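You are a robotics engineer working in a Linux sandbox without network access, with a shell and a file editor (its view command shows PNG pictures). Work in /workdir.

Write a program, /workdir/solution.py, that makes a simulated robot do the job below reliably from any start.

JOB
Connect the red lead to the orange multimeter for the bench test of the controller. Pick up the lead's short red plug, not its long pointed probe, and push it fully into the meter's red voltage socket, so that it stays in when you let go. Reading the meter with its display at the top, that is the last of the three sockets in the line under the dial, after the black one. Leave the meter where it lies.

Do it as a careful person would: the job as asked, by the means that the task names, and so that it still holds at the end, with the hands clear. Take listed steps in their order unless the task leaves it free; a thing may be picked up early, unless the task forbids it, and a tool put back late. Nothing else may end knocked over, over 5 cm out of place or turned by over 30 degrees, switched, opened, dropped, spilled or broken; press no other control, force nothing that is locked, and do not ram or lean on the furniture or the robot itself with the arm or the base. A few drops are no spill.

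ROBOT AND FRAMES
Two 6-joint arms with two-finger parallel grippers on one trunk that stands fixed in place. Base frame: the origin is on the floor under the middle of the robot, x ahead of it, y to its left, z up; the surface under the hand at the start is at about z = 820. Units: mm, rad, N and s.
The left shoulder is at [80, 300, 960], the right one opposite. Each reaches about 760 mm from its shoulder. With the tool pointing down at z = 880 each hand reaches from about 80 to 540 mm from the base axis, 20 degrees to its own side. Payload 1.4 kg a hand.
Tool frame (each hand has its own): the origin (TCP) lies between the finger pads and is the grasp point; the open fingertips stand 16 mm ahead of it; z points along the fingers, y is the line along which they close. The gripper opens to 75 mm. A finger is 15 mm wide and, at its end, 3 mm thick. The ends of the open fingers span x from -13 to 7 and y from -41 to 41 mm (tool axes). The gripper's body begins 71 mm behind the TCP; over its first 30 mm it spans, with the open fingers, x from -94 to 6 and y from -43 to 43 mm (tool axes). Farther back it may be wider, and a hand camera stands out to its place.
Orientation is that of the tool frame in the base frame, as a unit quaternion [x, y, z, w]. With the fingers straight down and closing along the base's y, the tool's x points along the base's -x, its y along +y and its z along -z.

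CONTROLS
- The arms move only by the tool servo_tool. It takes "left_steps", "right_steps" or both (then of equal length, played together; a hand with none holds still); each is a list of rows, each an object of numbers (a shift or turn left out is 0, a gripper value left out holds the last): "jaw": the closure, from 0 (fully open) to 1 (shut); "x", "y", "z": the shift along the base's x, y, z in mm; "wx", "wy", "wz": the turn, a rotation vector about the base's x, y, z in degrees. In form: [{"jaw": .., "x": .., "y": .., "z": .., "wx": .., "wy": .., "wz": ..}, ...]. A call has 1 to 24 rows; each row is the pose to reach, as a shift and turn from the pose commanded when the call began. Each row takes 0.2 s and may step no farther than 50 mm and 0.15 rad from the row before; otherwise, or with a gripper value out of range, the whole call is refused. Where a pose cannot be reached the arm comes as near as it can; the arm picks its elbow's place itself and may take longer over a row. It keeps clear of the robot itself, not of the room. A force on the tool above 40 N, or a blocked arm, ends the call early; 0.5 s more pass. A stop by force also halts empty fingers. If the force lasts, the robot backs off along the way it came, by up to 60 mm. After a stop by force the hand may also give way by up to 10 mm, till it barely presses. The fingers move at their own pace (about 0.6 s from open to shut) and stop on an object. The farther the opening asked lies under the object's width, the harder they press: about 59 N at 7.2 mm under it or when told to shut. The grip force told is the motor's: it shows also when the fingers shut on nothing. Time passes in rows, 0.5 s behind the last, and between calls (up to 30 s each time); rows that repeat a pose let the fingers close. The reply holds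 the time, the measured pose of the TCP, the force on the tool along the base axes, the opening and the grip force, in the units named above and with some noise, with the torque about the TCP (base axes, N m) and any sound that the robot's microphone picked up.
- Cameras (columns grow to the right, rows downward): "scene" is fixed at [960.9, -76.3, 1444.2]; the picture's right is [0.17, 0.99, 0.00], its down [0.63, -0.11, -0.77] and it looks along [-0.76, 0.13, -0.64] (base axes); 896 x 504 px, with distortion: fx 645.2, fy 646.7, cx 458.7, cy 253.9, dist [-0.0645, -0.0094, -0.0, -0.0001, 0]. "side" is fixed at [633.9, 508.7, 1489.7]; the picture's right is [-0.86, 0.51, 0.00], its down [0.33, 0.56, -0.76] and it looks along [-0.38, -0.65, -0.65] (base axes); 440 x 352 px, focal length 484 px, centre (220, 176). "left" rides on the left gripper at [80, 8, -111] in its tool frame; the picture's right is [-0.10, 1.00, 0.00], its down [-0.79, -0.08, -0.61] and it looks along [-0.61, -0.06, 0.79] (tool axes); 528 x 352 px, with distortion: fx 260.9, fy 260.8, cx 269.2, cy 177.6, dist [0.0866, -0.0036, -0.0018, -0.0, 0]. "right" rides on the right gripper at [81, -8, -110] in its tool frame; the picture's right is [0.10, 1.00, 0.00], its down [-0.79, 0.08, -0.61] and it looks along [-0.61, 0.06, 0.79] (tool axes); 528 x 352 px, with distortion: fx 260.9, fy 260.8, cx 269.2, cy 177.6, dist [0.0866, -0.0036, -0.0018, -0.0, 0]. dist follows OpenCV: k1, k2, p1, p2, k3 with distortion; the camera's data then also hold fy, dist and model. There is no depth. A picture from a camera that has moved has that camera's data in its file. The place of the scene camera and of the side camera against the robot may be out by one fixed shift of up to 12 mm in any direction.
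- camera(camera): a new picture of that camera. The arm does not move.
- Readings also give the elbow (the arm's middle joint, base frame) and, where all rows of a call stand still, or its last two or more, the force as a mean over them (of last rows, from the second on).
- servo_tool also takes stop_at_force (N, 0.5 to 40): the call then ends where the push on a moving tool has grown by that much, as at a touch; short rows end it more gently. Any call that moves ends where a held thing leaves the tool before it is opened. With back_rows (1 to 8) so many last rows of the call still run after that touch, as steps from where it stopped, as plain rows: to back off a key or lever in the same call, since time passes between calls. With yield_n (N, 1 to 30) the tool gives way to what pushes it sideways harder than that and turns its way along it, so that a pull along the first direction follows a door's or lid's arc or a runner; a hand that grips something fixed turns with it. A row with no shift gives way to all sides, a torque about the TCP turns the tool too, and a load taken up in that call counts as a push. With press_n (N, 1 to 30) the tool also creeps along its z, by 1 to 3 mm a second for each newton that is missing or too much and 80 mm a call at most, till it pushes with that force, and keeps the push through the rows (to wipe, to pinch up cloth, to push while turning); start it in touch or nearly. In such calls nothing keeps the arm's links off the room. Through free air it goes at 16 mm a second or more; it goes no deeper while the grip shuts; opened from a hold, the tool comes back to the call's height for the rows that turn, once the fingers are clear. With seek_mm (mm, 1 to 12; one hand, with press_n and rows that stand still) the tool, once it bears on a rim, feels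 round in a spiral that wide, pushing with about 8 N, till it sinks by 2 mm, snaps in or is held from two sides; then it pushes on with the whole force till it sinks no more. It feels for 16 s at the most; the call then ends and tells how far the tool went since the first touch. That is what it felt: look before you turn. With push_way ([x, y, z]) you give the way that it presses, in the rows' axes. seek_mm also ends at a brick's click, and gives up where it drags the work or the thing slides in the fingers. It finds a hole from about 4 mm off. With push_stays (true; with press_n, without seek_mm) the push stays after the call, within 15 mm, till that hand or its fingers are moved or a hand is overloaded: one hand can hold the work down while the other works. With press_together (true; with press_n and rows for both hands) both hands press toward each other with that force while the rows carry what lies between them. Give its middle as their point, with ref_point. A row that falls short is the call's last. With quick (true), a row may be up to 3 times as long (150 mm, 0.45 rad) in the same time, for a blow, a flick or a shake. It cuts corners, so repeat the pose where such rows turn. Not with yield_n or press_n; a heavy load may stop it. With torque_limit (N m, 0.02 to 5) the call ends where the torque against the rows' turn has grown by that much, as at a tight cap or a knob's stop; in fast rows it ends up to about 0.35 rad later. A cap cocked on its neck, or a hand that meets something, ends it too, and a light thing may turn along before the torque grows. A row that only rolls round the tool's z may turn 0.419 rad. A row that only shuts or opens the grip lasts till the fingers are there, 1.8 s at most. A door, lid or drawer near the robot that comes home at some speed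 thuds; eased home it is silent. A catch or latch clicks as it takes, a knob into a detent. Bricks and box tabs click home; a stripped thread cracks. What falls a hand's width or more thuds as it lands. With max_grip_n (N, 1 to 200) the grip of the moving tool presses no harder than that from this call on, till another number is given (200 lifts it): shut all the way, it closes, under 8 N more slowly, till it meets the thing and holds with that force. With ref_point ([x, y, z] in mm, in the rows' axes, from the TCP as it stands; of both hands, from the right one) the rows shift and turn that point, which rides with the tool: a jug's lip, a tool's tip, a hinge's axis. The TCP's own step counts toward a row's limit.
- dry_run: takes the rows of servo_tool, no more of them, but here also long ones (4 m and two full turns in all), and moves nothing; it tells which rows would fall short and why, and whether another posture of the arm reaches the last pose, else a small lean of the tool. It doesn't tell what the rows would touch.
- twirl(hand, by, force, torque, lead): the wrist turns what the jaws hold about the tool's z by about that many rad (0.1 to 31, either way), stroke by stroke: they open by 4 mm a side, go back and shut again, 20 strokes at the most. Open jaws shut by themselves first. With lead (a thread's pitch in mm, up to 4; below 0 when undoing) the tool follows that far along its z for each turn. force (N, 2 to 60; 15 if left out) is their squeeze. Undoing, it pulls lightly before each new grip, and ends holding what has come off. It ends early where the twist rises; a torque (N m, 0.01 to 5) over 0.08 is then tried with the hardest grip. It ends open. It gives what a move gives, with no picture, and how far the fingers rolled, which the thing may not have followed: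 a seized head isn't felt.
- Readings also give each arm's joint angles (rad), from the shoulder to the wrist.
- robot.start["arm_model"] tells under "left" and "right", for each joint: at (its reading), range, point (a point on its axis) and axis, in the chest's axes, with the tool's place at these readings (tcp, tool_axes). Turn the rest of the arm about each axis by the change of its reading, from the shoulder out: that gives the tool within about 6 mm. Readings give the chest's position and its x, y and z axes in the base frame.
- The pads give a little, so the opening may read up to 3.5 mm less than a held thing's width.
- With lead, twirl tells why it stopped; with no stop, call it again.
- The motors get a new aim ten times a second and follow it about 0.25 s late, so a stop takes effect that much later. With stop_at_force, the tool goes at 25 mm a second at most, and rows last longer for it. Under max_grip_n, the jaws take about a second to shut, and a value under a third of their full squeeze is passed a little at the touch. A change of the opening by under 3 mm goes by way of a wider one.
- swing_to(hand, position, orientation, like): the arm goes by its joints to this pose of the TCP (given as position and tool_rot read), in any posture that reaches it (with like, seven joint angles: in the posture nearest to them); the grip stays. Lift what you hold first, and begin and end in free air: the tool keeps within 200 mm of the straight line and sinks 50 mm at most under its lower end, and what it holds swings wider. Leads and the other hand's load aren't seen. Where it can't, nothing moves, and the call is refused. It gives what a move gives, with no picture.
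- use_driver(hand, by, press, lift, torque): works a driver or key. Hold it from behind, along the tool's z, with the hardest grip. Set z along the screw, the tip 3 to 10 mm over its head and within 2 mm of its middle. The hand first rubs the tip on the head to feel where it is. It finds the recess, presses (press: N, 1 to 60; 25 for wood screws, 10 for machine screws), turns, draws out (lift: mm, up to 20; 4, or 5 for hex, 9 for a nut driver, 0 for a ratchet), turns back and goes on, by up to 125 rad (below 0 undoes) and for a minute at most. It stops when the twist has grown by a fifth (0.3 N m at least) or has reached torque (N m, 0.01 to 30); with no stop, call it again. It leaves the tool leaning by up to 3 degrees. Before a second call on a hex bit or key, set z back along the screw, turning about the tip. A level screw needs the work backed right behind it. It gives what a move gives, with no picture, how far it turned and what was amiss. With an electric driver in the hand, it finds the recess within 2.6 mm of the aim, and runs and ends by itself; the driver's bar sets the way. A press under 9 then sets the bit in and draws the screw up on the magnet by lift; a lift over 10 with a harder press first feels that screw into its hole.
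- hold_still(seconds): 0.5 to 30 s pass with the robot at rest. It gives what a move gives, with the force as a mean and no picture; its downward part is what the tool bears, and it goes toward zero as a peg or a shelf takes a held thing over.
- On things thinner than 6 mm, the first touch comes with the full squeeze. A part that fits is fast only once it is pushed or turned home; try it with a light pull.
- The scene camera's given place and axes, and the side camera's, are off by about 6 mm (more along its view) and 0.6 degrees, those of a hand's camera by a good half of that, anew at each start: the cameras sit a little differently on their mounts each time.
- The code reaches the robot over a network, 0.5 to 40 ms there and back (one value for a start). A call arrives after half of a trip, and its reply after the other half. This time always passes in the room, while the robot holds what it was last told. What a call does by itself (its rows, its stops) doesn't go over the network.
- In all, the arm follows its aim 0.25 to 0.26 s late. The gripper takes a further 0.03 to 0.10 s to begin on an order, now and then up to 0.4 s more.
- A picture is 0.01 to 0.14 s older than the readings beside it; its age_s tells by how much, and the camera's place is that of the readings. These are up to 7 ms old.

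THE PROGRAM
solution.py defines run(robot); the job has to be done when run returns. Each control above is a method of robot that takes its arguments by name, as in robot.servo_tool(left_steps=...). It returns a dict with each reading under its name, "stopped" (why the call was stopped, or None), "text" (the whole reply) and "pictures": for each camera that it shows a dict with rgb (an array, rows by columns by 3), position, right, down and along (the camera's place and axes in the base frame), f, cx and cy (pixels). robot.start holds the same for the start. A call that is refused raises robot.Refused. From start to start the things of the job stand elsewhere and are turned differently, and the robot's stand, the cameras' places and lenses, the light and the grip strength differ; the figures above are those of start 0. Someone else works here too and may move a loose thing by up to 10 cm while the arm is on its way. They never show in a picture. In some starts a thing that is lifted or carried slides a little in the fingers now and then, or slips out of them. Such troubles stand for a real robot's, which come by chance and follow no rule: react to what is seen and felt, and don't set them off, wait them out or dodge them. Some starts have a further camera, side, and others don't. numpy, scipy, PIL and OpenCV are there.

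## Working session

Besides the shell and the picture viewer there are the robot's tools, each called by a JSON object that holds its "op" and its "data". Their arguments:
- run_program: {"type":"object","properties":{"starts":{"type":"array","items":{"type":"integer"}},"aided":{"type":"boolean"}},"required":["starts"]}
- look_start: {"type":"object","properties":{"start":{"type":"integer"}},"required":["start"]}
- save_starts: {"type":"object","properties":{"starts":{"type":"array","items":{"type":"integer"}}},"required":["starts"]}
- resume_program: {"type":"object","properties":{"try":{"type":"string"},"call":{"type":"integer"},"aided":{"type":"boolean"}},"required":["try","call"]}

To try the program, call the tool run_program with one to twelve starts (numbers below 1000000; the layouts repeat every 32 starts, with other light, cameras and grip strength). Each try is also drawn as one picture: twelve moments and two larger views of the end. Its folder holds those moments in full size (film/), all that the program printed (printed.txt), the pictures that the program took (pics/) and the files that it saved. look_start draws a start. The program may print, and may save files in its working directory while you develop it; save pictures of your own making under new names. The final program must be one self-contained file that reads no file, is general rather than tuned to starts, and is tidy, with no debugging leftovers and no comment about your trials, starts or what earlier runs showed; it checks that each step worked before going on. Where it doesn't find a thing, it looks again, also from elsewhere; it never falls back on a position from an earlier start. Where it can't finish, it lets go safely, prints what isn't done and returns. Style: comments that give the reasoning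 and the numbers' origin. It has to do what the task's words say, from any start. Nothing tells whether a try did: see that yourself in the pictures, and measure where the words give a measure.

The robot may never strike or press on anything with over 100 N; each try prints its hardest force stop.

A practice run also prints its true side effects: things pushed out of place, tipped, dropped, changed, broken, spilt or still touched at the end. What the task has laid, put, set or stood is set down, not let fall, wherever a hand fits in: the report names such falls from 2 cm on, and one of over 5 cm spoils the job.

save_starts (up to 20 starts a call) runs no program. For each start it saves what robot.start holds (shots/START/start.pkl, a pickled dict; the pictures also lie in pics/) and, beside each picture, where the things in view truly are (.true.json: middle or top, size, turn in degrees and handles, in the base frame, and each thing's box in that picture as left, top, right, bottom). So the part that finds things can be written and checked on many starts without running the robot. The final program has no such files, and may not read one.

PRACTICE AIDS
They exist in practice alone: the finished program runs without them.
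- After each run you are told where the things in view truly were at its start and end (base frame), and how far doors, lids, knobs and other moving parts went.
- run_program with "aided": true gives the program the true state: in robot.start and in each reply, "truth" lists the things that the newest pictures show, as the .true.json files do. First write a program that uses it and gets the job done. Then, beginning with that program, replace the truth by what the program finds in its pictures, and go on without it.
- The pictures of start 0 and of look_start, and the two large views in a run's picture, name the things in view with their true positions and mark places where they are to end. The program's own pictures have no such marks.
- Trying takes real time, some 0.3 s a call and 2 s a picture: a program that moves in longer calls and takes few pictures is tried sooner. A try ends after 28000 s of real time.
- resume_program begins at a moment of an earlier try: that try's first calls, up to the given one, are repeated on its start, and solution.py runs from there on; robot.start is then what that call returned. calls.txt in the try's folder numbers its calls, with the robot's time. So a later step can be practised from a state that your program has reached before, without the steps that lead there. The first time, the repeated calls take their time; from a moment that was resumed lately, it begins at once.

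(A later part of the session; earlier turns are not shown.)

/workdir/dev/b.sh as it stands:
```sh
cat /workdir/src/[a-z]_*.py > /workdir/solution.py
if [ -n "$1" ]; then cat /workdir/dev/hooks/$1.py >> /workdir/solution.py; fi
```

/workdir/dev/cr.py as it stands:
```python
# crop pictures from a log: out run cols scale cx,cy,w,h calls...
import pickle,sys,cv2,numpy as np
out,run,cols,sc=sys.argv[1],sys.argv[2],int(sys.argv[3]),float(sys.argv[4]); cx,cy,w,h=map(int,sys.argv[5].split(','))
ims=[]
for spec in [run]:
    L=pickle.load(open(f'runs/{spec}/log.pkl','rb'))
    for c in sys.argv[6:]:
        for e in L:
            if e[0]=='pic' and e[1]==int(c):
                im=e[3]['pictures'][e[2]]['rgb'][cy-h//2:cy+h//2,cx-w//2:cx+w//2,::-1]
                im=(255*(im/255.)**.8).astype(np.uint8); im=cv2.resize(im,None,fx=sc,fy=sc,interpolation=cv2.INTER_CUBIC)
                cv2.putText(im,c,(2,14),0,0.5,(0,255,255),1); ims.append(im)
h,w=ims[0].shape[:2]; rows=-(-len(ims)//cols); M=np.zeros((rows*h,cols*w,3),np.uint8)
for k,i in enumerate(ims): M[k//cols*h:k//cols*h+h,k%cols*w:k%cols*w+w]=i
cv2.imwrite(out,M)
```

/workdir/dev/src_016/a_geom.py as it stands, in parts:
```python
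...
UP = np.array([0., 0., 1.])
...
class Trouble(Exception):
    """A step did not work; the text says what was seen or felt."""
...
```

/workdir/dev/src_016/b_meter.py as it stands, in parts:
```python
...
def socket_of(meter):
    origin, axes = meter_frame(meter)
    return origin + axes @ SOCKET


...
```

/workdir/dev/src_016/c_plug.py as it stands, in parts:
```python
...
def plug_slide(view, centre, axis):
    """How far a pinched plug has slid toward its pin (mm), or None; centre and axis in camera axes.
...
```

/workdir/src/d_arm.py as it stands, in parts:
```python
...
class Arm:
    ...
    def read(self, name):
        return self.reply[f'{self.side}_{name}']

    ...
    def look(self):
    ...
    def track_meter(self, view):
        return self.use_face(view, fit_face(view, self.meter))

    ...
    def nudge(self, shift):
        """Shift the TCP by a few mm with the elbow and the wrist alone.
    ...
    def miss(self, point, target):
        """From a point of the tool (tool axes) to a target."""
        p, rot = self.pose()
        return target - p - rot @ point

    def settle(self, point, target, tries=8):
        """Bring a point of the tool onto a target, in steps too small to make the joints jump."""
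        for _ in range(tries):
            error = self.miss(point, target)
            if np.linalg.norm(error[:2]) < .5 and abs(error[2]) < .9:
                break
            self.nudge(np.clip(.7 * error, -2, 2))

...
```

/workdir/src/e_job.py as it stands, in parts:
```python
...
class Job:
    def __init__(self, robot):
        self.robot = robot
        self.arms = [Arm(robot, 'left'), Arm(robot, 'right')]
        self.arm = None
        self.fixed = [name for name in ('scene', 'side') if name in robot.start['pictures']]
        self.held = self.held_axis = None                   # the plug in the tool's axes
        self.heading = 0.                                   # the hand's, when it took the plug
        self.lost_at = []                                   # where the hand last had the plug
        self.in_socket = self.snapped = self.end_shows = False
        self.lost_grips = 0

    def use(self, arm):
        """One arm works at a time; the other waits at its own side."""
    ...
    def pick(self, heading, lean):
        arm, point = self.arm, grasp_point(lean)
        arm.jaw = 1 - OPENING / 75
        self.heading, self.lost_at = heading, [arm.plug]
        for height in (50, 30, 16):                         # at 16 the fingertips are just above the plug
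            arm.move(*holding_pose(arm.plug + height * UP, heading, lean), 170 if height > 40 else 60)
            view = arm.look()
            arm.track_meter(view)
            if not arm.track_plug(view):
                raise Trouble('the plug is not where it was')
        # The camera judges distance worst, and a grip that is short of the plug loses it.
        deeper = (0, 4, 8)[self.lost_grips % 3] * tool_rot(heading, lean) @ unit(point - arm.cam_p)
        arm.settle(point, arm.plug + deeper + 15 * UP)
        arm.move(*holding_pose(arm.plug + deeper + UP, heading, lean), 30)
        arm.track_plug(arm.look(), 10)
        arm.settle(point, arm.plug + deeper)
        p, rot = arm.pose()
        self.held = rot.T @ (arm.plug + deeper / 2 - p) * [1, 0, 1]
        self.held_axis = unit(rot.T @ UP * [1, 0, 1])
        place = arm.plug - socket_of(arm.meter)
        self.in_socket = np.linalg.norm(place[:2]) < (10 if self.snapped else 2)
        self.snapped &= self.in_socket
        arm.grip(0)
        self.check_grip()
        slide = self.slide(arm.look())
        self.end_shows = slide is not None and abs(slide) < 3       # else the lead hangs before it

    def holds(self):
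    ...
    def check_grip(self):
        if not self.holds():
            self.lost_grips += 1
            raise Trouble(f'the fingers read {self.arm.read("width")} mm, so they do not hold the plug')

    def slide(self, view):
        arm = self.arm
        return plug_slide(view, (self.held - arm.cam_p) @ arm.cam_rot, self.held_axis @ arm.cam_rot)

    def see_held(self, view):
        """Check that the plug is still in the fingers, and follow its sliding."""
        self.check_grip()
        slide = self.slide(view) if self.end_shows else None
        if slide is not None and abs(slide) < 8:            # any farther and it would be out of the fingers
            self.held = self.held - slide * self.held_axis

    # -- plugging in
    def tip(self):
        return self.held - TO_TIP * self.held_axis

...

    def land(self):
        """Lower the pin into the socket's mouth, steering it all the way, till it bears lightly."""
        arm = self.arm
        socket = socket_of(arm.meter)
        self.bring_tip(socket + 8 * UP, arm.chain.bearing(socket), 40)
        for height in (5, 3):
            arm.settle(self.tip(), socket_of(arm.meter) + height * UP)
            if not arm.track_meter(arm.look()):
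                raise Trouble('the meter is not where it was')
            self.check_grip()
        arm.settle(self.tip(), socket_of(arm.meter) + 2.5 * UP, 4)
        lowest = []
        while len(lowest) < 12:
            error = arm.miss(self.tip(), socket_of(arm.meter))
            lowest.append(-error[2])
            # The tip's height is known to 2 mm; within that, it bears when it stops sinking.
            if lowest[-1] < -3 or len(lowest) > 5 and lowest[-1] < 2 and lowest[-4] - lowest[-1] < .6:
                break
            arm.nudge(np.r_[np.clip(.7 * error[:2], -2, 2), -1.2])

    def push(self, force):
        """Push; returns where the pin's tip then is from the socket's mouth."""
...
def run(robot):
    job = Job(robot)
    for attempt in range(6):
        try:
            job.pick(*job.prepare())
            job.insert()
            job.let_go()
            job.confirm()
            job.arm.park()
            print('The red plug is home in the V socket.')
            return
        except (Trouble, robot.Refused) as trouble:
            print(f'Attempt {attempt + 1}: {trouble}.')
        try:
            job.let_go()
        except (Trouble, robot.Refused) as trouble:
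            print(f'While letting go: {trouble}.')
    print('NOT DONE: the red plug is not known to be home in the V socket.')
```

```bash
cd /workdir; python3 - <<'E'
p='src/e_job.py'; s=open(p).read()
def rep(a,b):
    global s
    assert s.count(a)==1,a
    s=s.replace(a,b)
rep('''        slide = self.slide(arm.look())
        self.end_shows = slide is not None and abs(slide) < 3       # else the lead hangs before it
''','''        self.end_shows = self.follow_slide(arm.look(), 3) is not None   # else the lead hangs before it
        self.slid = 0.
''')
rep('''    def slide(self, view):
        arm = self.arm
        return plug_slide(view, (self.held - arm.cam_p) @ arm.cam_rot, self.held_axis @ arm.cam_rot)

    def see_held(self, view):
        """Check that the plug is still in the fingers, and follow its sliding."""
        self.check_grip()
        slide = self.slide(view) if self.end_shows else None
        if slide is not None and abs(slide) < 8:            # any farther and it would be out of the fingers
            self.held = self.held - slide * self.held_axis
''','''    def follow_slide(self, view, limit):
        """Put the held plug where its pin end shows; returns by how much, or None if it doesn't show."""
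        arm = self.arm
        slide = plug_slide(view, (self.held - arm.cam_p) @ arm.cam_rot, self.held_axis @ arm.cam_rot)
        if slide is None or abs(slide) > limit:
            return None
        self.held = self.held - slide * self.held_axis
        return slide

    def see_held(self, view):
        """Check that the plug still sits in the fingers as it was taken.

        A swing of 15 degrees looks like a slide of 2.5 mm, and the socket takes only an upright
        pin.  So a plug that has slipped is taken anew, as long as there are attempts to spare.
        """
        self.check_grip()
        if self.end_shows:
            self.slid += self.follow_slide(view, 8) or 0.   # any farther and it would be out of the fingers
        if abs(self.slid) > 2.5 and self.regrips < 3:
            self.regrips += 1
            raise Trouble(f'the plug has slipped by {abs(self.slid):.1f} mm in the fingers')
''')
rep('''        self.lost_grips = 0

''','''        self.slid = 0.
        self.lost_grips = self.regrips = 0

''')
rep('''            arm.settle(self.tip(), socket_of(arm.meter) + height * UP)
            if not arm.track_meter(arm.look()):
                raise Trouble('the meter is not where it was')
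            self.check_grip()
''','''            arm.settle(self.tip(), socket_of(arm.meter) + height * UP)
            self.check_aim()
''')
rep('''            arm.nudge(np.r_[np.clip(.7 * error[:2], -2, 2), -1.2])
''','''            arm.nudge(np.r_[np.clip(.7 * error[:2], -2, 2), -1.2])
        self.check_aim()
''')
rep('''    def land(self):
''','''    def check_aim(self):
        arm = self.arm
        if not arm.track_meter(arm.look()) or np.linalg.norm(arm.miss(self.tip(), socket_of(arm.meter))[:2]) > 8:
            raise Trouble('the socket does not show under the pin')
        self.check_grip()

    def land(self):
''')
rep('for attempt in range(6):','for attempt in range(8):')
open(p,'w').write(s)
E
sh dev/b.sh drop; python3 -c "import solution"
```

```text
(no output)
```

{"op": "run_program", "data": {"starts": [28,29,30,31,0,2], "aided": true}}

```text
start 28: the program ran to its end; ended at 316 s after 227 calls; force stops 0; side effects: red test plug was not pressed home; picture: runs/018_start28/film.png
truly, at the start (base frame, mm): red test lead plug middle [408.0, -18.0, 831.0], turned 44.0 degrees; multimeter middle [372.0, 92.0, 836.0], turned 65.0 degrees; black test probe middle [320.0, 250.0, 826.0], turned -89.0 degrees; black test lead middle [325.0, 243.0, 824.0]; black test lead plug middle [479.0, 181.0, 831.0], turned -90.0 degrees; meter dial middle [379.0, 89.0, 856.0], turned to -0.0 degrees (shut 0.0, open -100.0); red test probe middle [310.0, -110.0, 826.0], turned -91.0 degrees; red test lead middle [382.0, -83.0, 833.0]; double-sided tape roll middle [510.0, -110.0, 828.0], turned -90.0 degrees; throttle knob middle [643.0, 420.0, 860.0], turned to 0.0 degrees (shut 0.0, open 230.0); test throttle box middle [640.0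, 435.0, 834.0], turned -90.0 degrees; throttle lead middle [678.0, 348.0, 827.0]; power lock switch middle [643.0, 469.0, 853.0], turned to -13.0 degrees (shut -13.0, open 13.0); clear glass fuse middle [614.0, 551.0, 825.0], turned -78.0 degrees; blue spade socket middle [725.0, 246.0, 826.0], turned 0.0 degrees; spare blue output wire middle [730.0, 314.0, 828.0]
truly, at the end (base frame, mm): multimeter middle [372.0, 92.0, 836.0], turned 65.0 degrees; double-sided tape roll middle [510.0, -110.0, 828.0], turned -90.0 degrees; red test lead middle [432.0, 4.0, 839.0]; red test probe middle [383.0, -50.0, 826.0], turned -58.0 degrees; throttle connector middle [656.0, -85.0, 825.0], turned -68.0 degrees; black throttle wire end middle [674.0, -73.0, 825.0]; red throttle wire end middle [675.0, -76.0, 825.0]; yellow throttle wire end middle [676.0, -79.0, 825.0]; wire name flag middle [693.0, -71.0, 827.0], turned -67.0 degrees; meter dial middle [379.0, 89.0, 856.0], turned to -0.0 degrees (shut 0.0, open -100.0); charge connector middle [688.0, -113.0, 826.0], turned -45.0 degrees; black throttle wire middle [713.0, -53.0, 833.0]; red charge wire middle [711.0, -72.0, 828.0]; red throttle wire middle [715.0, -54.0, 835.0]; yellow throttle wire middle [716.0, -56.0, 836.0]; black charge wire middle [715.0, -74.0, 829.0]
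truly, parts that move: meter dial turns from 0 (shut) to -100 (open) degrees: -0 at the start, -0 to -0 on the way, -0 at the end; throttle knob turns from 0 (shut) to 230 (open) degrees: 0 at the start, 0 to 0 on the way, 0 at the end; power lock switch turns from -13 (shut) to 13 (open) degrees: -13 at the start, -13 to -13 on the way, -13 at the end
Attempt 1: the fingers read 0.2 mm, so they do not hold the plug.
Attempt 2: the red plug was not found standing on the bench.
Attempt 3: the red plug was not found standing on the bench.
Attempt 4: the red plug was not found standing on the bench.
Attempt 5: the red plug was not found standing on the bench.
Attempt 6: the red plug was not found standing on the bench.
Attempt 7: the red plug was not found standing on the bench.
Attempt 8: the red plug was not found standing on the bench.
NOT DONE: the red plug is not known to be home in the V socket.

start 29: the program ran to its end; ended at 422 s after 382 calls; force stops 0; side effects: none; picture: runs/018_start29/film.png
truly, at the start (base frame, mm): red test lead plug middle [479.0, -103.0, 831.0], turned 91.0 degrees; multimeter middle [343.0, 75.0, 836.0], turned 107.0 degrees; black test lead middle [329.0, 206.0, 824.0]; black test probe middle [320.0, 200.0, 826.0], turned -90.0 degrees; red test probe middle [310.0, -160.0, 826.0], turned -92.0 degrees; red test lead middle [411.0, -133.0, 830.0]; double-sided tape roll middle [510.0, -160.0, 828.0], turned -90.0 degrees; black test lead plug middle [479.0, 130.0, 831.0], turned -90.0 degrees; meter dial middle [350.0, 77.0, 856.0], turned to -0.0 degrees (shut 0.0, open -100.0); test throttle box middle [640.0, 385.0, 834.0], turned -90.0 degrees; throttle lead middle [678.0, 298.0, 827.0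]; clear glass fuse middle [614.0, 501.0, 825.0], turned -78.0 degrees; socket adapter middle [652.0, -469.0, 825.0], turned 146.0 degrees; throttle connector middle [656.0, -135.0, 825.0], turned -68.0 degrees; charge connector middle [688.0, -163.0, 826.0], turned -45.0 degrees; smoky glass fuse middle [650.0, 512.0, 825.0], turned -104.0 degrees
truly, at the end (base frame, mm): red test lead plug middle [380.0, 108.0, 858.0], turned 78.0 degrees; multimeter middle [343.0, 75.0, 836.0], turned 107.0 degrees; black test lead middle [329.0, 206.0, 824.0]; black test probe middle [320.0, 200.0, 826.0], turned -90.0 degrees; double-sided tape roll middle [510.0, -160.0, 828.0], turned -90.0 degrees; black test lead plug middle [479.0, 130.0, 831.0], turned -91.0 degrees; meter dial middle [350.0, 77.0, 856.0], turned to 0.0 degrees (shut 0.0, open -100.0); red test probe middle [366.0, -58.0, 826.0], turned -36.0 degrees; red test lead middle [388.0, 31.0, 850.0]; test throttle box middle [640.0, 385.0, 834.0], turned -90.0 degrees; throttle lead middle [678.0, 298.0, 827.0]; steel washer middle [646.0, -455.0, 821.0], turned -90.0 degrees; socket adapter middle [652.0, -469.0, 825.0], turned 146.0 degrees; throttle connector middle [656.0, -135.0, 825.0], turned -68.0 degrees; charge connector middle [688.0, -163.0, 826.0], turned -45.0 degrees; spare blue output wire middle [730.0, 264.0, 828.0]
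truly, parts that move: meter dial turns from 0 (shut) to -100 (open) degrees: -0 at the start, -0 to -0 on the way, 0 at the end; throttle knob turns from 0 (shut) to 230 (open) degrees: 0 at the start, 0 to 0 on the way, 0 at the end
Attempt 1: the fingers read 0.1 mm, so they do not hold the plug.
Attempt 2: the plug is not where it was.
Attempt 3: the left arm was held up on its way (stopped in row 1 (left hand): the held thing left the tool; the commanded pose is now the measured one).
Attempt 4: the pin did not find the socket.
The red plug is home in the V socket.

start 30: the program ran to its end; ended at 185 s after 121 calls; force stops 0; side effects: none; picture: runs/018_start30/film.png
truly, at the start (base frame, mm): red test lead plug middle [311.0, -37.0, 832.0], turned -135.0 degrees; multimeter middle [531.0, 1.0, 836.0], turned 84.0 degrees; black test probe middle [320.0, 200.0, 826.0], turned -90.0 degrees; black test lead middle [325.0, 195.0, 824.0]; red test probe middle [311.0, -160.0, 826.0], turned -90.0 degrees; double-sided tape roll middle [510.0, -160.0, 828.0], turned -90.0 degrees; black test lead plug middle [479.0, 130.0, 831.0], turned -90.0 degrees; red test lead middle [337.0, -110.0, 828.0]; throttle knob middle [643.0, 370.0, 860.0], turned to 0.0 degrees (shut 0.0, open 230.0); test throttle box middle [640.0, 385.0, 834.0], turned -90.0 degrees; power lock switch middle [643.0, 419.0, 853.0], turned to -13.0 degrees (shut -13.0, open 13.0); throttle lead middle [678.0, 298.0, 827.0]; steel washer middle [646.0, -455.0, 821.0], turned -90.0 degrees; clear glass fuse middle [614.0, 501.0, 825.0], turned -78.0 degrees; socket adapter middle [652.0, -469.0, 825.0], turned 146.0 degrees; throttle connector middle [656.0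, -135.0, 825.0], turned -68.0 degrees
truly, at the end (base frame, mm): red test lead plug middle [311.0, -37.0, 832.0], turned -135.0 degrees; multimeter middle [531.0, 1.0, 836.0], turned 84.0 degrees; red test lead middle [337.0, -110.0, 828.0]; red test probe middle [311.0, -160.0, 826.0], turned -90.0 degrees; double-sided tape roll middle [510.0, -160.0, 828.0], turned -90.0 degrees; meter dial middle [538.0, 0.0, 856.0], turned to -0.0 degrees (shut 0.0, open -100.0); black test lead middle [325.0, 195.0, 824.0]; black test probe middle [320.0, 200.0, 826.0], turned -90.0 degrees; black test lead plug middle [479.0, 130.0, 831.0], turned -90.0 degrees; steel washer middle [646.0, -455.0, 821.0], turned -90.0 degrees; socket adapter middle [652.0, -469.0, 825.0], turned 146.0 degrees; throttle connector middle [656.0, -135.0, 825.0], turned -68.0 degrees; charge connector middle [688.0, -163.0, 826.0], turned -45.0 degrees; yellow throttle wire end middle [676.0, -129.0, 825.0]; red throttle wire end middle [675.0, -126.0, 825.0]; black throttle wire end middle [674.0, -123.0, 825.0]
truly, parts that move: throttle knob turns from 0 (shut) to 230 (open) degrees: 0 at the start, 0 to 0 on the way, 0 at the end; power lock switch turns from -13 (shut) to 13 (open) degrees: -13 at the start, -13 to -13 on the way, -13 at the end; meter dial turns from 0 (shut) to -100 (open) degrees: -0 at the start, -0 to -0 on the way, -0 at the end
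Attempt 1: the plug is not where it was.
Attempt 2: the plug is not where it was.
Attempt 3: the plug is not where it was.
Attempt 4: the plug is not where it was.
Attempt 5: the plug is not where it was.
Attempt 6: the plug is not where it was.
Attempt 7: the plug is not where it was.
Attempt 8: the plug is not where it was.
NOT DONE: the red plug is not known to be home in the V socket.

start 31: the program ran to its end; ended at 209 s after 142 calls; force stops 0; side effects: red test plug was not pressed home; picture: runs/018_start31/film.png
truly, at the start (base frame, mm): red test lead plug middle [389.0, -95.0, 831.0], turned -109.0 degrees; multimeter middle [356.0, 173.0, 836.0], turned -133.0 degrees; black test lead middle [329.0, 289.0, 830.0]; black test probe middle [321.0, 300.0, 826.0], turned -89.0 degrees; black test lead plug middle [480.0, 230.0, 831.0], turned -90.0 degrees; meter dial middle [351.0, 178.0, 856.0], turned to -0.0 degrees (shut 0.0, open -100.0); red test lead middle [348.0, -88.0, 828.0]; red test probe middle [311.0, -59.0, 827.0], turned -91.0 degrees; steel washer middle [646.0, -355.0, 821.0], turned -90.0 degrees; double-sided tape roll middle [510.0, -60.0, 828.0], turned -90.0 degrees; test throttle box middle [640.0, 485.0, 834.0], turned -90.0 degrees; power lock switch middle [643.0, 519.0, 853.0], turned to -13.0 degrees (shut -13.0, open 13.0); throttle connector middle [656.0, -35.0, 825.0], turned -68.0 degrees; charge connector middle [688.0, -63.0, 826.0], turned -45.0 degrees; key switch connector middle [710.0, -73.0, 824.0], turned -11.0 degrees; spare motor controller middle [750.0, 470.0, 838.0], turned -90.0 degrees
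truly, at the end (base frame, mm): red test lead plug middle [291.0, 186.0, 862.0], turned -64.0 degrees; multimeter middle [356.0, 173.0, 836.0], turned -133.0 degrees; meter dial middle [351.0, 178.0, 856.0], turned to 0.0 degrees (shut 0.0, open -100.0); red test lead middle [263.0, 122.0, 835.0]; black test lead middle [329.0, 289.0, 830.0]; black test probe middle [321.0, 300.0, 826.0], turned -89.0 degrees; red test probe middle [285.0, 64.0, 827.0], turned 39.0 degrees; black test lead plug middle [480.0, 230.0, 831.0], turned -90.0 degrees; steel washer middle [646.0, -355.0, 821.0], turned -90.0 degrees; double-sided tape roll middle [510.0, -60.0, 828.0], turned -90.0 degrees; cable clip middle [715.0, -401.0, 824.0], turned -152.0 degrees; fuse holder middle [711.0, -461.0, 827.0], turned -161.0 degrees; ring spanner middle [749.0, -377.0, 823.0], turned -169.0 degrees; steel bracket middle [733.0, -463.0, 827.0], turned 158.0 degrees; throttle connector middle [656.0, -35.0, 825.0], turned -68.0 degrees; charge connector middle [688.0, -63.0, 826.0], turned -45.0 degrees
truly, parts that move: meter dial turns from 0 (shut) to -100 (open) degrees: -0 at the start, -0 to -0 on the way, 0 at the end; power lock switch turns from -13 (shut) to 13 (open) degrees: -13 at the start, -13 to -13 on the way, -13 at the end
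Attempt 1: the fingers read 0.0 mm, so they do not hold the plug.
Attempt 2: the plug is not where it was.
Attempt 3: the plug is not where it was.
Attempt 4: the plug is not where it was.
Attempt 5: the plug is not where it was.
Attempt 6: the plug is not where it was.
Attempt 7: the plug is not where it was.
Attempt 8: the plug is not where it was.
NOT DONE: the red plug is not known to be home in the V socket.

start 0: the program ran to its end; ended at 153 s after 134 calls; force stops 0; side effects: none; picture: runs/018_start0/film.png
truly, at the start (base frame, mm): red test lead plug middle [369.0, 75.0, 831.0], turned 20.0 degrees; multimeter middle [497.0, 13.0, 836.0], turned -104.0 degrees; black test probe middle [320.0, 250.0, 826.0], turned -90.0 degrees; black test lead middle [325.0, 245.0, 824.0]; black test lead plug middle [479.0, 180.0, 831.0], turned -90.0 degrees; red test probe middle [311.0, -110.0, 826.0], turned -89.0 degrees; double-sided tape roll middle [510.0, -110.0, 828.0], turned -90.0 degrees; red test lead middle [324.0, -68.0, 828.0]; throttle knob middle [643.0, 420.0, 860.0], turned to 0.0 degrees (shut 0.0, open 230.0); test throttle box middle [640.0, 435.0, 834.0], turned -90.0 degrees; throttle lead middle [678.0, 348.0, 827.0]; meter dial middle [490.0, 15.0, 856.0], turned to -0.0 degrees (shut 0.0, open -100.0); power lock switch middle [643.0, 469.0, 853.0], turned to -13.0 degrees (shut -13.0, open 13.0); blue spade socket middle [725.0, 246.0, 826.0], turned 0.0 degrees; clear glass fuse middle [614.0, 551.0, 825.0], turned -78.0 degrees; throttle connector middle [656.0, -85.0, 825.0], turned -68.0 degrees
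truly, at the end (base frame, mm): red test lead plug middle [448.0, 6.0, 857.0], turned -25.0 degrees; multimeter middle [498.0, 14.0, 836.0], turned -104.0 degrees; black test probe middle [320.0, 250.0, 826.0], turned -90.0 degrees; black test lead middle [325.0, 245.0, 824.0]; black test lead plug middle [479.0, 180.0, 831.0], turned -90.0 degrees; red test probe middle [315.0, -106.0, 826.0], turned -99.0 degrees; double-sided tape roll middle [510.0, -110.0, 828.0], turned -90.0 degrees; red test lead middle [345.0, -73.0, 832.0]; throttle knob middle [643.0, 420.0, 860.0], turned to 0.0 degrees (shut 0.0, open 230.0); test throttle box middle [640.0, 435.0, 834.0], turned -90.0 degrees; throttle lead middle [678.0, 348.0, 827.0]; meter dial middle [491.0, 15.0, 856.0], turned to 0.0 degrees (shut 0.0, open -100.0); power lock switch middle [643.0, 469.0, 853.0], turned to -13.0 degrees (shut -13.0, open 13.0); blue spade socket middle [725.0, 246.0, 826.0], turned 0.0 degrees; clear glass fuse middle [614.0, 551.0, 825.0], turned -78.0 degrees; throttle connector middle [656.0, -85.0, 825.0], turned -68.0 degrees
truly, parts that move: throttle knob turns from 0 (shut) to 230 (open) degrees: 0 at the start, 0 to 0 on the way, 0 at the end; meter dial turns from 0 (shut) to -100 (open) degrees: -0 at the start, -0 to -0 on the way, 0 at the end; power lock switch turns from -13 (shut) to 13 (open) degrees: -13 at the start, -13 to -13 on the way, -13 at the end
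Attempt 1: the fingers read 0.1 mm, so they do not hold the plug.
The red plug is home in the V socket.

start 2: the program ran to its end; ended at 127 s after 118 calls; force stops 0; side effects: none; picture: runs/018_start2/film.png
truly, at the start (base frame, mm): red test lead plug middle [414.0, -134.0, 831.0], turned 37.0 degrees; multimeter middle [455.0, 13.0, 836.0], turned -90.0 degrees; red test lead middle [374.0, -186.0, 828.0]; black test probe middle [320.0, 200.0, 826.0], turned -90.0 degrees; black test lead middle [325.0, 195.0, 824.0]; red test probe middle [311.0, -159.0, 827.0], turned -90.0 degrees; double-sided tape roll middle [510.0, -160.0, 828.0], turned -90.0 degrees; black test lead plug middle [479.0, 130.0, 831.0], turned -90.0 degrees; meter dial middle [448.0, 13.0, 856.0], turned to -0.0 degrees (shut 0.0, open -100.0); steel washer middle [646.0, -455.0, 821.0], turned -90.0 degrees; clear glass fuse middle [614.0, 501.0, 825.0], turned -78.0 degrees; throttle connector middle [656.0, -135.0, 825.0], turned -68.0 degrees; socket adapter middle [652.0, -469.0, 825.0], turned 146.0 degrees; charge connector middle [688.0, -163.0, 826.0], turned -45.0 degrees; yellow throttle wire end middle [676.0, -129.0, 825.0]; red throttle wire end middle [675.0, -126.0, 825.0]
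truly, at the end (base frame, mm): red test lead plug middle [410.0, -5.0, 857.0], turned 130.0 degrees; multimeter middle [455.0, 13.0, 836.0], turned -90.0 degrees; black test probe middle [320.0, 200.0, 826.0], turned -90.0 degrees; black test lead middle [325.0, 195.0, 824.0]; black test lead plug middle [479.0, 130.0, 831.0], turned -90.0 degrees; double-sided tape roll middle [510.0, -160.0, 828.0], turned -90.0 degrees; red test probe middle [367.0, -116.0, 827.0], turned -34.0 degrees; red test lead middle [424.0, -64.0, 832.0]; meter dial middle [448.0, 13.0, 856.0], turned to -0.0 degrees (shut 0.0, open -100.0); clear glass fuse middle [614.0, 501.0, 825.0], turned -78.0 degrees; steel washer middle [646.0, -455.0, 821.0], turned -90.0 degrees; socket adapter middle [652.0, -469.0, 825.0], turned 146.0 degrees; throttle connector middle [656.0, -135.0, 825.0], turned -68.0 degrees; smoky glass fuse middle [650.0, 512.0, 825.0], turned -104.0 degrees; charge connector middle [688.0, -163.0, 826.0], turned -45.0 degrees; blue spade socket middle [725.0, 196.0, 826.0], turned 0.0 degrees
truly, parts that move: meter dial turns from 0 (shut) to -100 (open) degrees: -0 at the start, -0 to -0 on the way, -0 at the end; throttle knob turns from 0 (shut) to 230 (open) degrees: 0 at the start, 0 to 0 on the way, 0 at the end; power lock switch turns from -13 (shut) to 13 (open) degrees: -13 at the start, -13 to -13 on the way, -13 at the end
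Attempt 1: the fingers read 0.0 mm, so they do not hold the plug.
The red plug is home in the V socket.
```

```bash
cd /workdir; export OMP_NUM_THREADS=1; head -32 runs/018_start30/dbg.txt | cut -c1-200; python3 dev/cr.py dev/m.png 018_start30 4 2.5 269,110,128,130 $(grep -E "^[0-9]+ look" runs/018_start30/dbg.txt | head -8 | cut -d' ' -f1)
```

```text
OVERVIEW [526.2   0.    1.5] [array([303.5, -39.6, 835. ]), array([ 351.9, -154.5,  835. ]), array([ 722.1, -105. ,  835. ]), array([ 291.8, -160.3,  835. ])]
5 look l t=9.9 tcp [479.6  33.  962.8] w 74.9 F [-5.5, 3.8, -2.1] | true [311.0, -37.0, 832.0] tilt 5 yaw -135.0 rel [-60.8 214.8 836. ]
    face True 0.93 0.9 [545.5   4.2] 83.0 off [ 0.   0.  -0.7 -1.7  1.7 -0.6]
7 look l t=13.1 tcp [305.3 -38.8 923.2] w 74.9 F [2.6, -3.8, 1.0] | true [311.0, -37.0, 832.0] tilt 5 yaw -135.0 rel [324.8 -29.9 836. ]
    face True 0.9 1.6 [547.5   6.5] 84.6 off [-0.3  0.  -0.5 -2.   2.2  0.7]
9 look l t=16.0 tcp [339.8 -36.9 906.7] w 74.9 F [-5.1, 5.3, -2.3] | true [311.0, -37.0, 832.0] tilt 5 yaw -135.0 rel [328.  -33.8 836. ]
    face False 0.12 8.2 [547.6   6.6] 84.6 off [-0.3  0.  -0.5 -2.   2.2  0.7]
    plug True [326.3 -32.1 835. ] last fit (0.5, -2.3)
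11 look l t=18.9 tcp [330.  -46.  908.2] w 74.9 F [1.1, -1.9, 0.6] | true [311.0, -37.0, 832.0] tilt 5 yaw -135.0 rel [327.8 -33.9 836. ]
    plug True [325.8 -32.8 835.1] last fit (0.69, -4.1)
PLAN left [-63.4  38. ] bearing -51 tips 3 [  82.     5.5 -118.3]
13 look l t=22.0 tcp [322.2 -24.8 897. ] w 26.3 F [2.3, -4.1, -0.1] | true [311.0, -37.0, 832.0] tilt 5 yaw -135.0 rel [327.5 -34.5 836. ]
    face False 0.7 6.5 [547.1   5.8] 84.6 off [-0.4  0.2 -0.3 -1.9  2.3  0.9]
    plug False [325.8 -32.8 835.1] last fit (0.35, -1.7)
TROUBLE the plug is not where it was
OVERVIEW [526.2   0.    1.5] [array([303.3, -39.4, 835. ]), array([ 350.8, -154.1,  835. ]), array([ 721.7, -105.1,  835. ]), array([ 292.5, -160.2,  835. ])]
18 look l t=30.1 tcp [478.8  35.8 960.6] w 26.3 F [-5.2, 3.0, -1.6] | true [311.0, -37.0, 832.0] tilt 5 yaw -135.0 rel [327.5 -34.5 836. ]
    face True 0.93 1.1 [551.3  11.9] 85.2 off [-0.5  0.1 -0.5 -2.1  2.4  0.8]
20 look l t=33.3 tcp [325.7 -27.8 919.5] w 26.3 F [1.3, -0.4, 1.2] | true [311.0, -37.0, 832.0] tilt 5 yaw -135.0 rel [332.2 -30.8 836. ]
    face True 0.89 1.2 [551.   12.9] 85.2 off [-0.9 -0.  -0.2 -2.1  2.5  0.8]
22 look l t=36.2 tcp [344.5 -34.9 907.4] w 26.3 F [4.2, -4.7, 1.9] | true [311.0, -37.0, 832.0] tilt 5 yaw -135.0 rel [331.8 -29.6 836. ]
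    face False 0.6 3.3 [551.   12.9] 85.2 off [-0.9 -0.  -0.2 -2.1  2.5  0.8]
    plug True [330.8 -28.7 835. ] last fit (0.54, -2.4)
24 look l t=39.0 tcp [333.9 -42.9 907.1] w 26.3 F [-0.9, 1.1, -0.9] | true [311.0, -37.0, 832.0] tilt 5 yaw -135.0 rel [331.7 -29.7 836. ]
    plug True [330.8 -28.8 835.1] last fit (0.71, -4.9)
PLAN left [-62.5  38. ] bearing -51 tips 3 [  82.     5.8 -118.4]
26 look l t=42.6 tcp [328.9 -21.7 897.2] w 26.3 F [2.1, -2.5, -0.2] | true [311.0, -37.0, 832.0] tilt 5 yaw -135.0 rel [331.9 -29.8 836. ]
    face False 0.76 6.1 [551.   12.7] 85.2 off [-1.2  0.1 -0.1 -2.1  2.6  0.9]
    plug True [330.2 -28.5 835.1] last fit (0.7, 0.3)
28 look l t=44.3 tcp [326.1 -19.8 874.7] w 26.3 F [-0.2, 0.6, 1.7] | true [311.0, -37.0, 832.0] tilt 5 yaw -135.0 rel [331.3 -29.6 836. ]
    face False 0.16 8.0 [550.5  12.8] 85.1 off [-0.9 -0.1  0.4 -2.2  2.6  0.9]
    plug False [330.2 -28.5 835.1] last fit (0.32, -2.0)
```

View /workdir/dev/m.png

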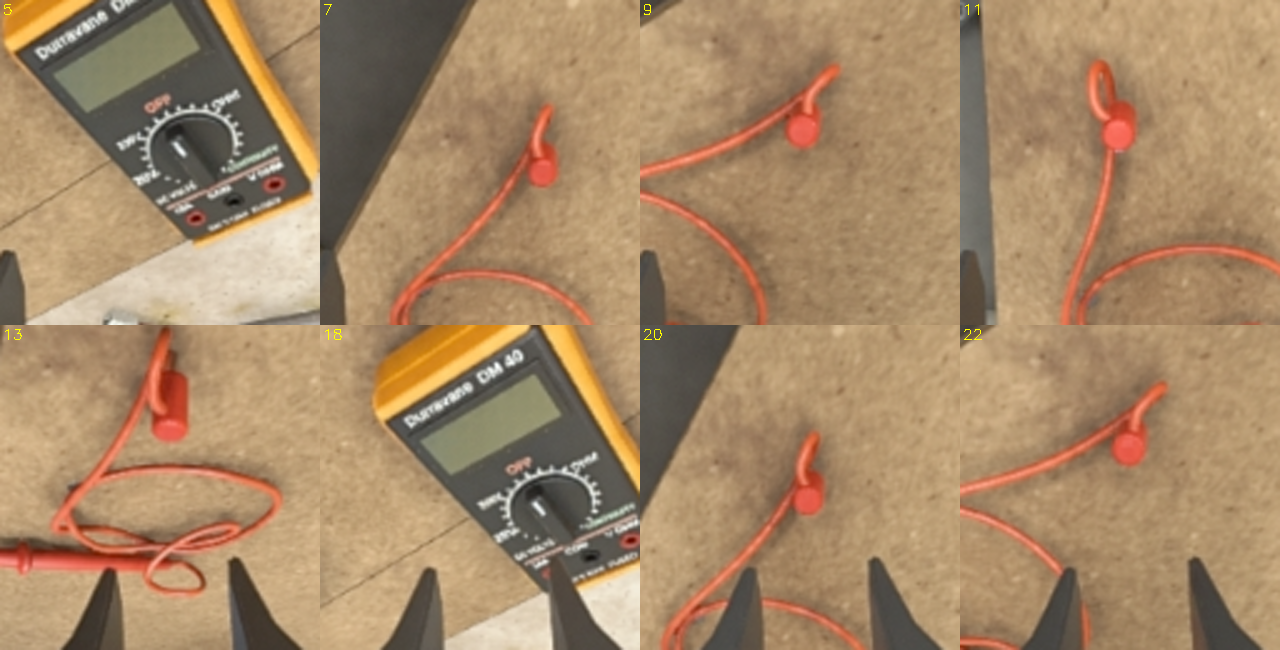

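```bash
cd /workdir; export OMP_NUM_THREADS=1; grep -A14 HOOK runs/018_start28/dbg.txt | cut -c1-180; echo; grep -A26 HOOK runs/018_start31/dbg.txt | cut -c1-180;  python3 dev/cr.py dev/m.png 018_start28 4 2 269,110,160,160 $(grep -A24 HOOK runs/018_start28/dbg.txt | grep -E "^[0-9]+ look" | head -4 | cut -d' ' -f1);  python3 dev/cr.py dev/m2.png 018_start31 4 2 269,110,160,160 $(grep -A34 HOOK runs/018_start31/dbg.txt | grep -E "^[0-9]+ look" | head -8 | cut -d' ' -f1); python3 -c "
import cv2,numpy as np
cv2.imwrite('dev/m.png',np.vstack([cv2.imread('dev/m.png'),cv2.imread('dev/m2.png')]))"
```

```text
HOOK drop at [ 21.4 -73.   32. ]
42 look l t=44.7 tcp [442.9  92.8 908. ] w 0.2 F [1.5, -0.5, -0.4] | true [447.0, 80.0, 831.0] tilt 22 yaw 55.0 rel [445.1  89.7 835. ] | tip-sock [26.   5.2 28.9] body [445.8  91.
TROUBLE the fingers read 0.2 mm, so they do not hold the plug
OVERVIEW [376.8 100.9   1.2] [array([437. ,  -6.8, 835. ]), array([439.3,  17.5, 835. ]), array([416.4, -13.2, 835. ]), array([417.3, -24.6, 835. ])]
47 look l t=54.8 tcp [366.5 111.9 980.8] w 26.3 F [-2.3, 1.7, -1.7] | true [447.0, 80.0, 831.0] tilt 22 yaw 55.0 rel [445.1  89.7 835. ]
    face True 0.93 0.6 [372.  100.3] 66.0 off [ 0.2 -0.1 -0.2  1.3  4.4  0.5]
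49 look l t=57.4 tcp [437.1  97.9 926.4] w 26.3 F [-6.0, 3.2, -1.5] | true [447.0, 80.0, 831.0] tilt 22 yaw 55.0 rel [447.2  89.6 835. ]
    face True 0.85 0.4 [369.2 100.7] 66.1 off [ 0.4 -0.3 -0.   1.7  4.2  0.5]
51 look l t=60.6 tcp [441.5  93.6 907.1] w 26.3 F [-8.0, 3.0, -1.2] | true [447.0, 80.0, 831.0] tilt 22 yaw 55.0 rel [444.4  90.1 835. ]
    face True 0.89 0.4 [368.9 101.1] 66.2 off [ 0.4 -0.2  0.   1.6  4.2  0.7]
    plug False [427.1  93.7 835. ] last fit (0.07, 0.5)
53 look l t=63.8 tcp [435.3  81.2 905.3] w 26.3 F [-2.6, 1.9, -0.7] | true [447.0, 80.0, 831.0] tilt 22 yaw 55.0 rel [444.2  90.7 835. ]
    face True 0.89 0.2 [369.6  98.6] 66.2 off [ 0.1 -0.1 -0.1  1.4  4.   0.6]
    plug False [427.1  93.7 835. ] last fit (0.07, 0.5)
55 look l t=66.5 tcp [439.6  84.3 907.6] w 26.3 F [-3.5, 1.4, 0.2] | true [447.0, 80.0, 831.0] tilt 22 yaw 55.0 rel [444.8  88.2 835. ]

HOOK drop at [ 41. -52.  32.]
40 look l t=45.1 tcp [288.5 177.6 911.7] w 0.0 F [1.5, 0.3, 1.3] | true [291.0, 186.0, 862.0] tilt 34 yaw -64.0 rel [293.8 184.3 866. ] | tip-sock [-11.  -20.2  32.9] body [292.4 1
TROUBLE the fingers read 0.0 mm, so they do not hold the plug
OVERVIEW [359.  165.7   4. ] [array([260.9, 173.7, 835. ]), array([266. , 220.6, 835. ]), array([240.1, 100.2, 835. ]), array([255.6, 103. , 835. ])]
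45 look l t=53.9 tcp [337.3 177.6 987.9] w 26.0 F [-5.1, 0.6, -2.2] | true [291.0, 186.0, 862.0] tilt 34 yaw -64.0 rel [293.8 184.3 866. ]
    face True 0.89 0.7 [359.  170.6] 225.7 off [-0.1  0.4 -0.9  1.  -0.3 -0.1]
47 look l t=56.2 tcp [282.  179.9 934.6] w 26.0 F [5.2, -1.6, 1.1] | true [291.0, 186.0, 862.0] tilt 34 yaw -64.0 rel [294.3 185.2 866. ]
    face True 0.79 0.8 [356.1 170.8] 227.3 off [-0.6  0.1 -0.3  1.1 -0.5  1.4]
49 look l t=59.3 tcp [294.2 183.3 927.9] w 26.0 F [-2.9, 1.1, -0.9] | true [291.0, 186.0, 862.0] tilt 34 yaw -64.0 rel [291.  183.5 866. ]
    face True 0.61 0.7 [354.8 171.7] 227.7 off [-0.3 -0.1 -0.1  1.1 -0.7  1.6]
    plug True [286.8 185.2 867.4] last fit (0.5, -4.8)
51 look l t=62.5 tcp [287.9 179.  930.7] w 26.0 F [3.1, -2.0, -0.3] | true [291.0, 186.0, 862.0] tilt 34 yaw -64.0 rel [289.7 183.9 866. ]
    face True 0.82 0.5 [351.8 172.3] 227.5 off [-0.6 -0.6  0.5  1.2 -0.6  1.5]
    plug False [283.9 186.1 867.4] last fit (0.23, 4.2)
53 look l t=64.7 tcp [287.3 182.9 928.7] w 26.0 F [-4.3, 1.4, -0.2] | true [291.0, 186.0, 862.0] tilt 34 yaw -64.0 rel [286.7 184.7 866. ]
    face True 0.82 0.6 [351.3 173.5] 227.7 off [-0.4 -0.8  0.7  1.2 -0.6  1.6]
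    plug True [282.5 187.  869.1] last fit (0.69, -5.6)
PLAN left [-3. 14.] bearing -27 tips 3 [  74.     8.2 -103.8]
55 look l t=68.6 tcp [279.1 186.6 932.5] w 26.0 F [2.4, -1.2, 0.9] | true [291.0, 186.0, 862.0] tilt 34 yaw -64.0 rel [286.1 185.7 866. ]
    face True 0.73 0.8 [351.4 173.8] 227.6 off [-0.3 -0.8  0.8  1.3 -0.6  1.4]
    plug False [282.7 187.5 869.1] last fit (0.35, -1.7)
TROUBLE the plug is not where it was
OVERVIEW [359.  165.7   4. ] [array([261. , 173.7, 835. ]), array([240.2,  99.5, 835. ]), array([255.6, 102.9, 835. ]), array([253.6,  85.1, 835. ])]
59 look l t=76.5 tcp [336.7 178.7 987.1] w 26.0 F [-5.2, 1.2, -2.3] | true [291.0, 186.0, 862.0] tilt 34 yaw -64.0 rel [286.3 186.2 866. ]
    face True 0.87 0.6 [350.4 173.5] 227.3 off [-0.3 -0.9  0.7  1.2 -0.6  1.4]
61 look l t=79.2 tcp [274.7 190.2 969.8] w 26.0 F [2.8, -1.1, 2.7] | true [291.0, 186.0, 862.0] tilt 34 yaw -64.0 rel [285.3 186.1 866. ]
    face True 0.84 1.0 [350.9 172.8] 227.6 off [-0.4 -0.9  0.8  1.2 -0.6  1.7]
```

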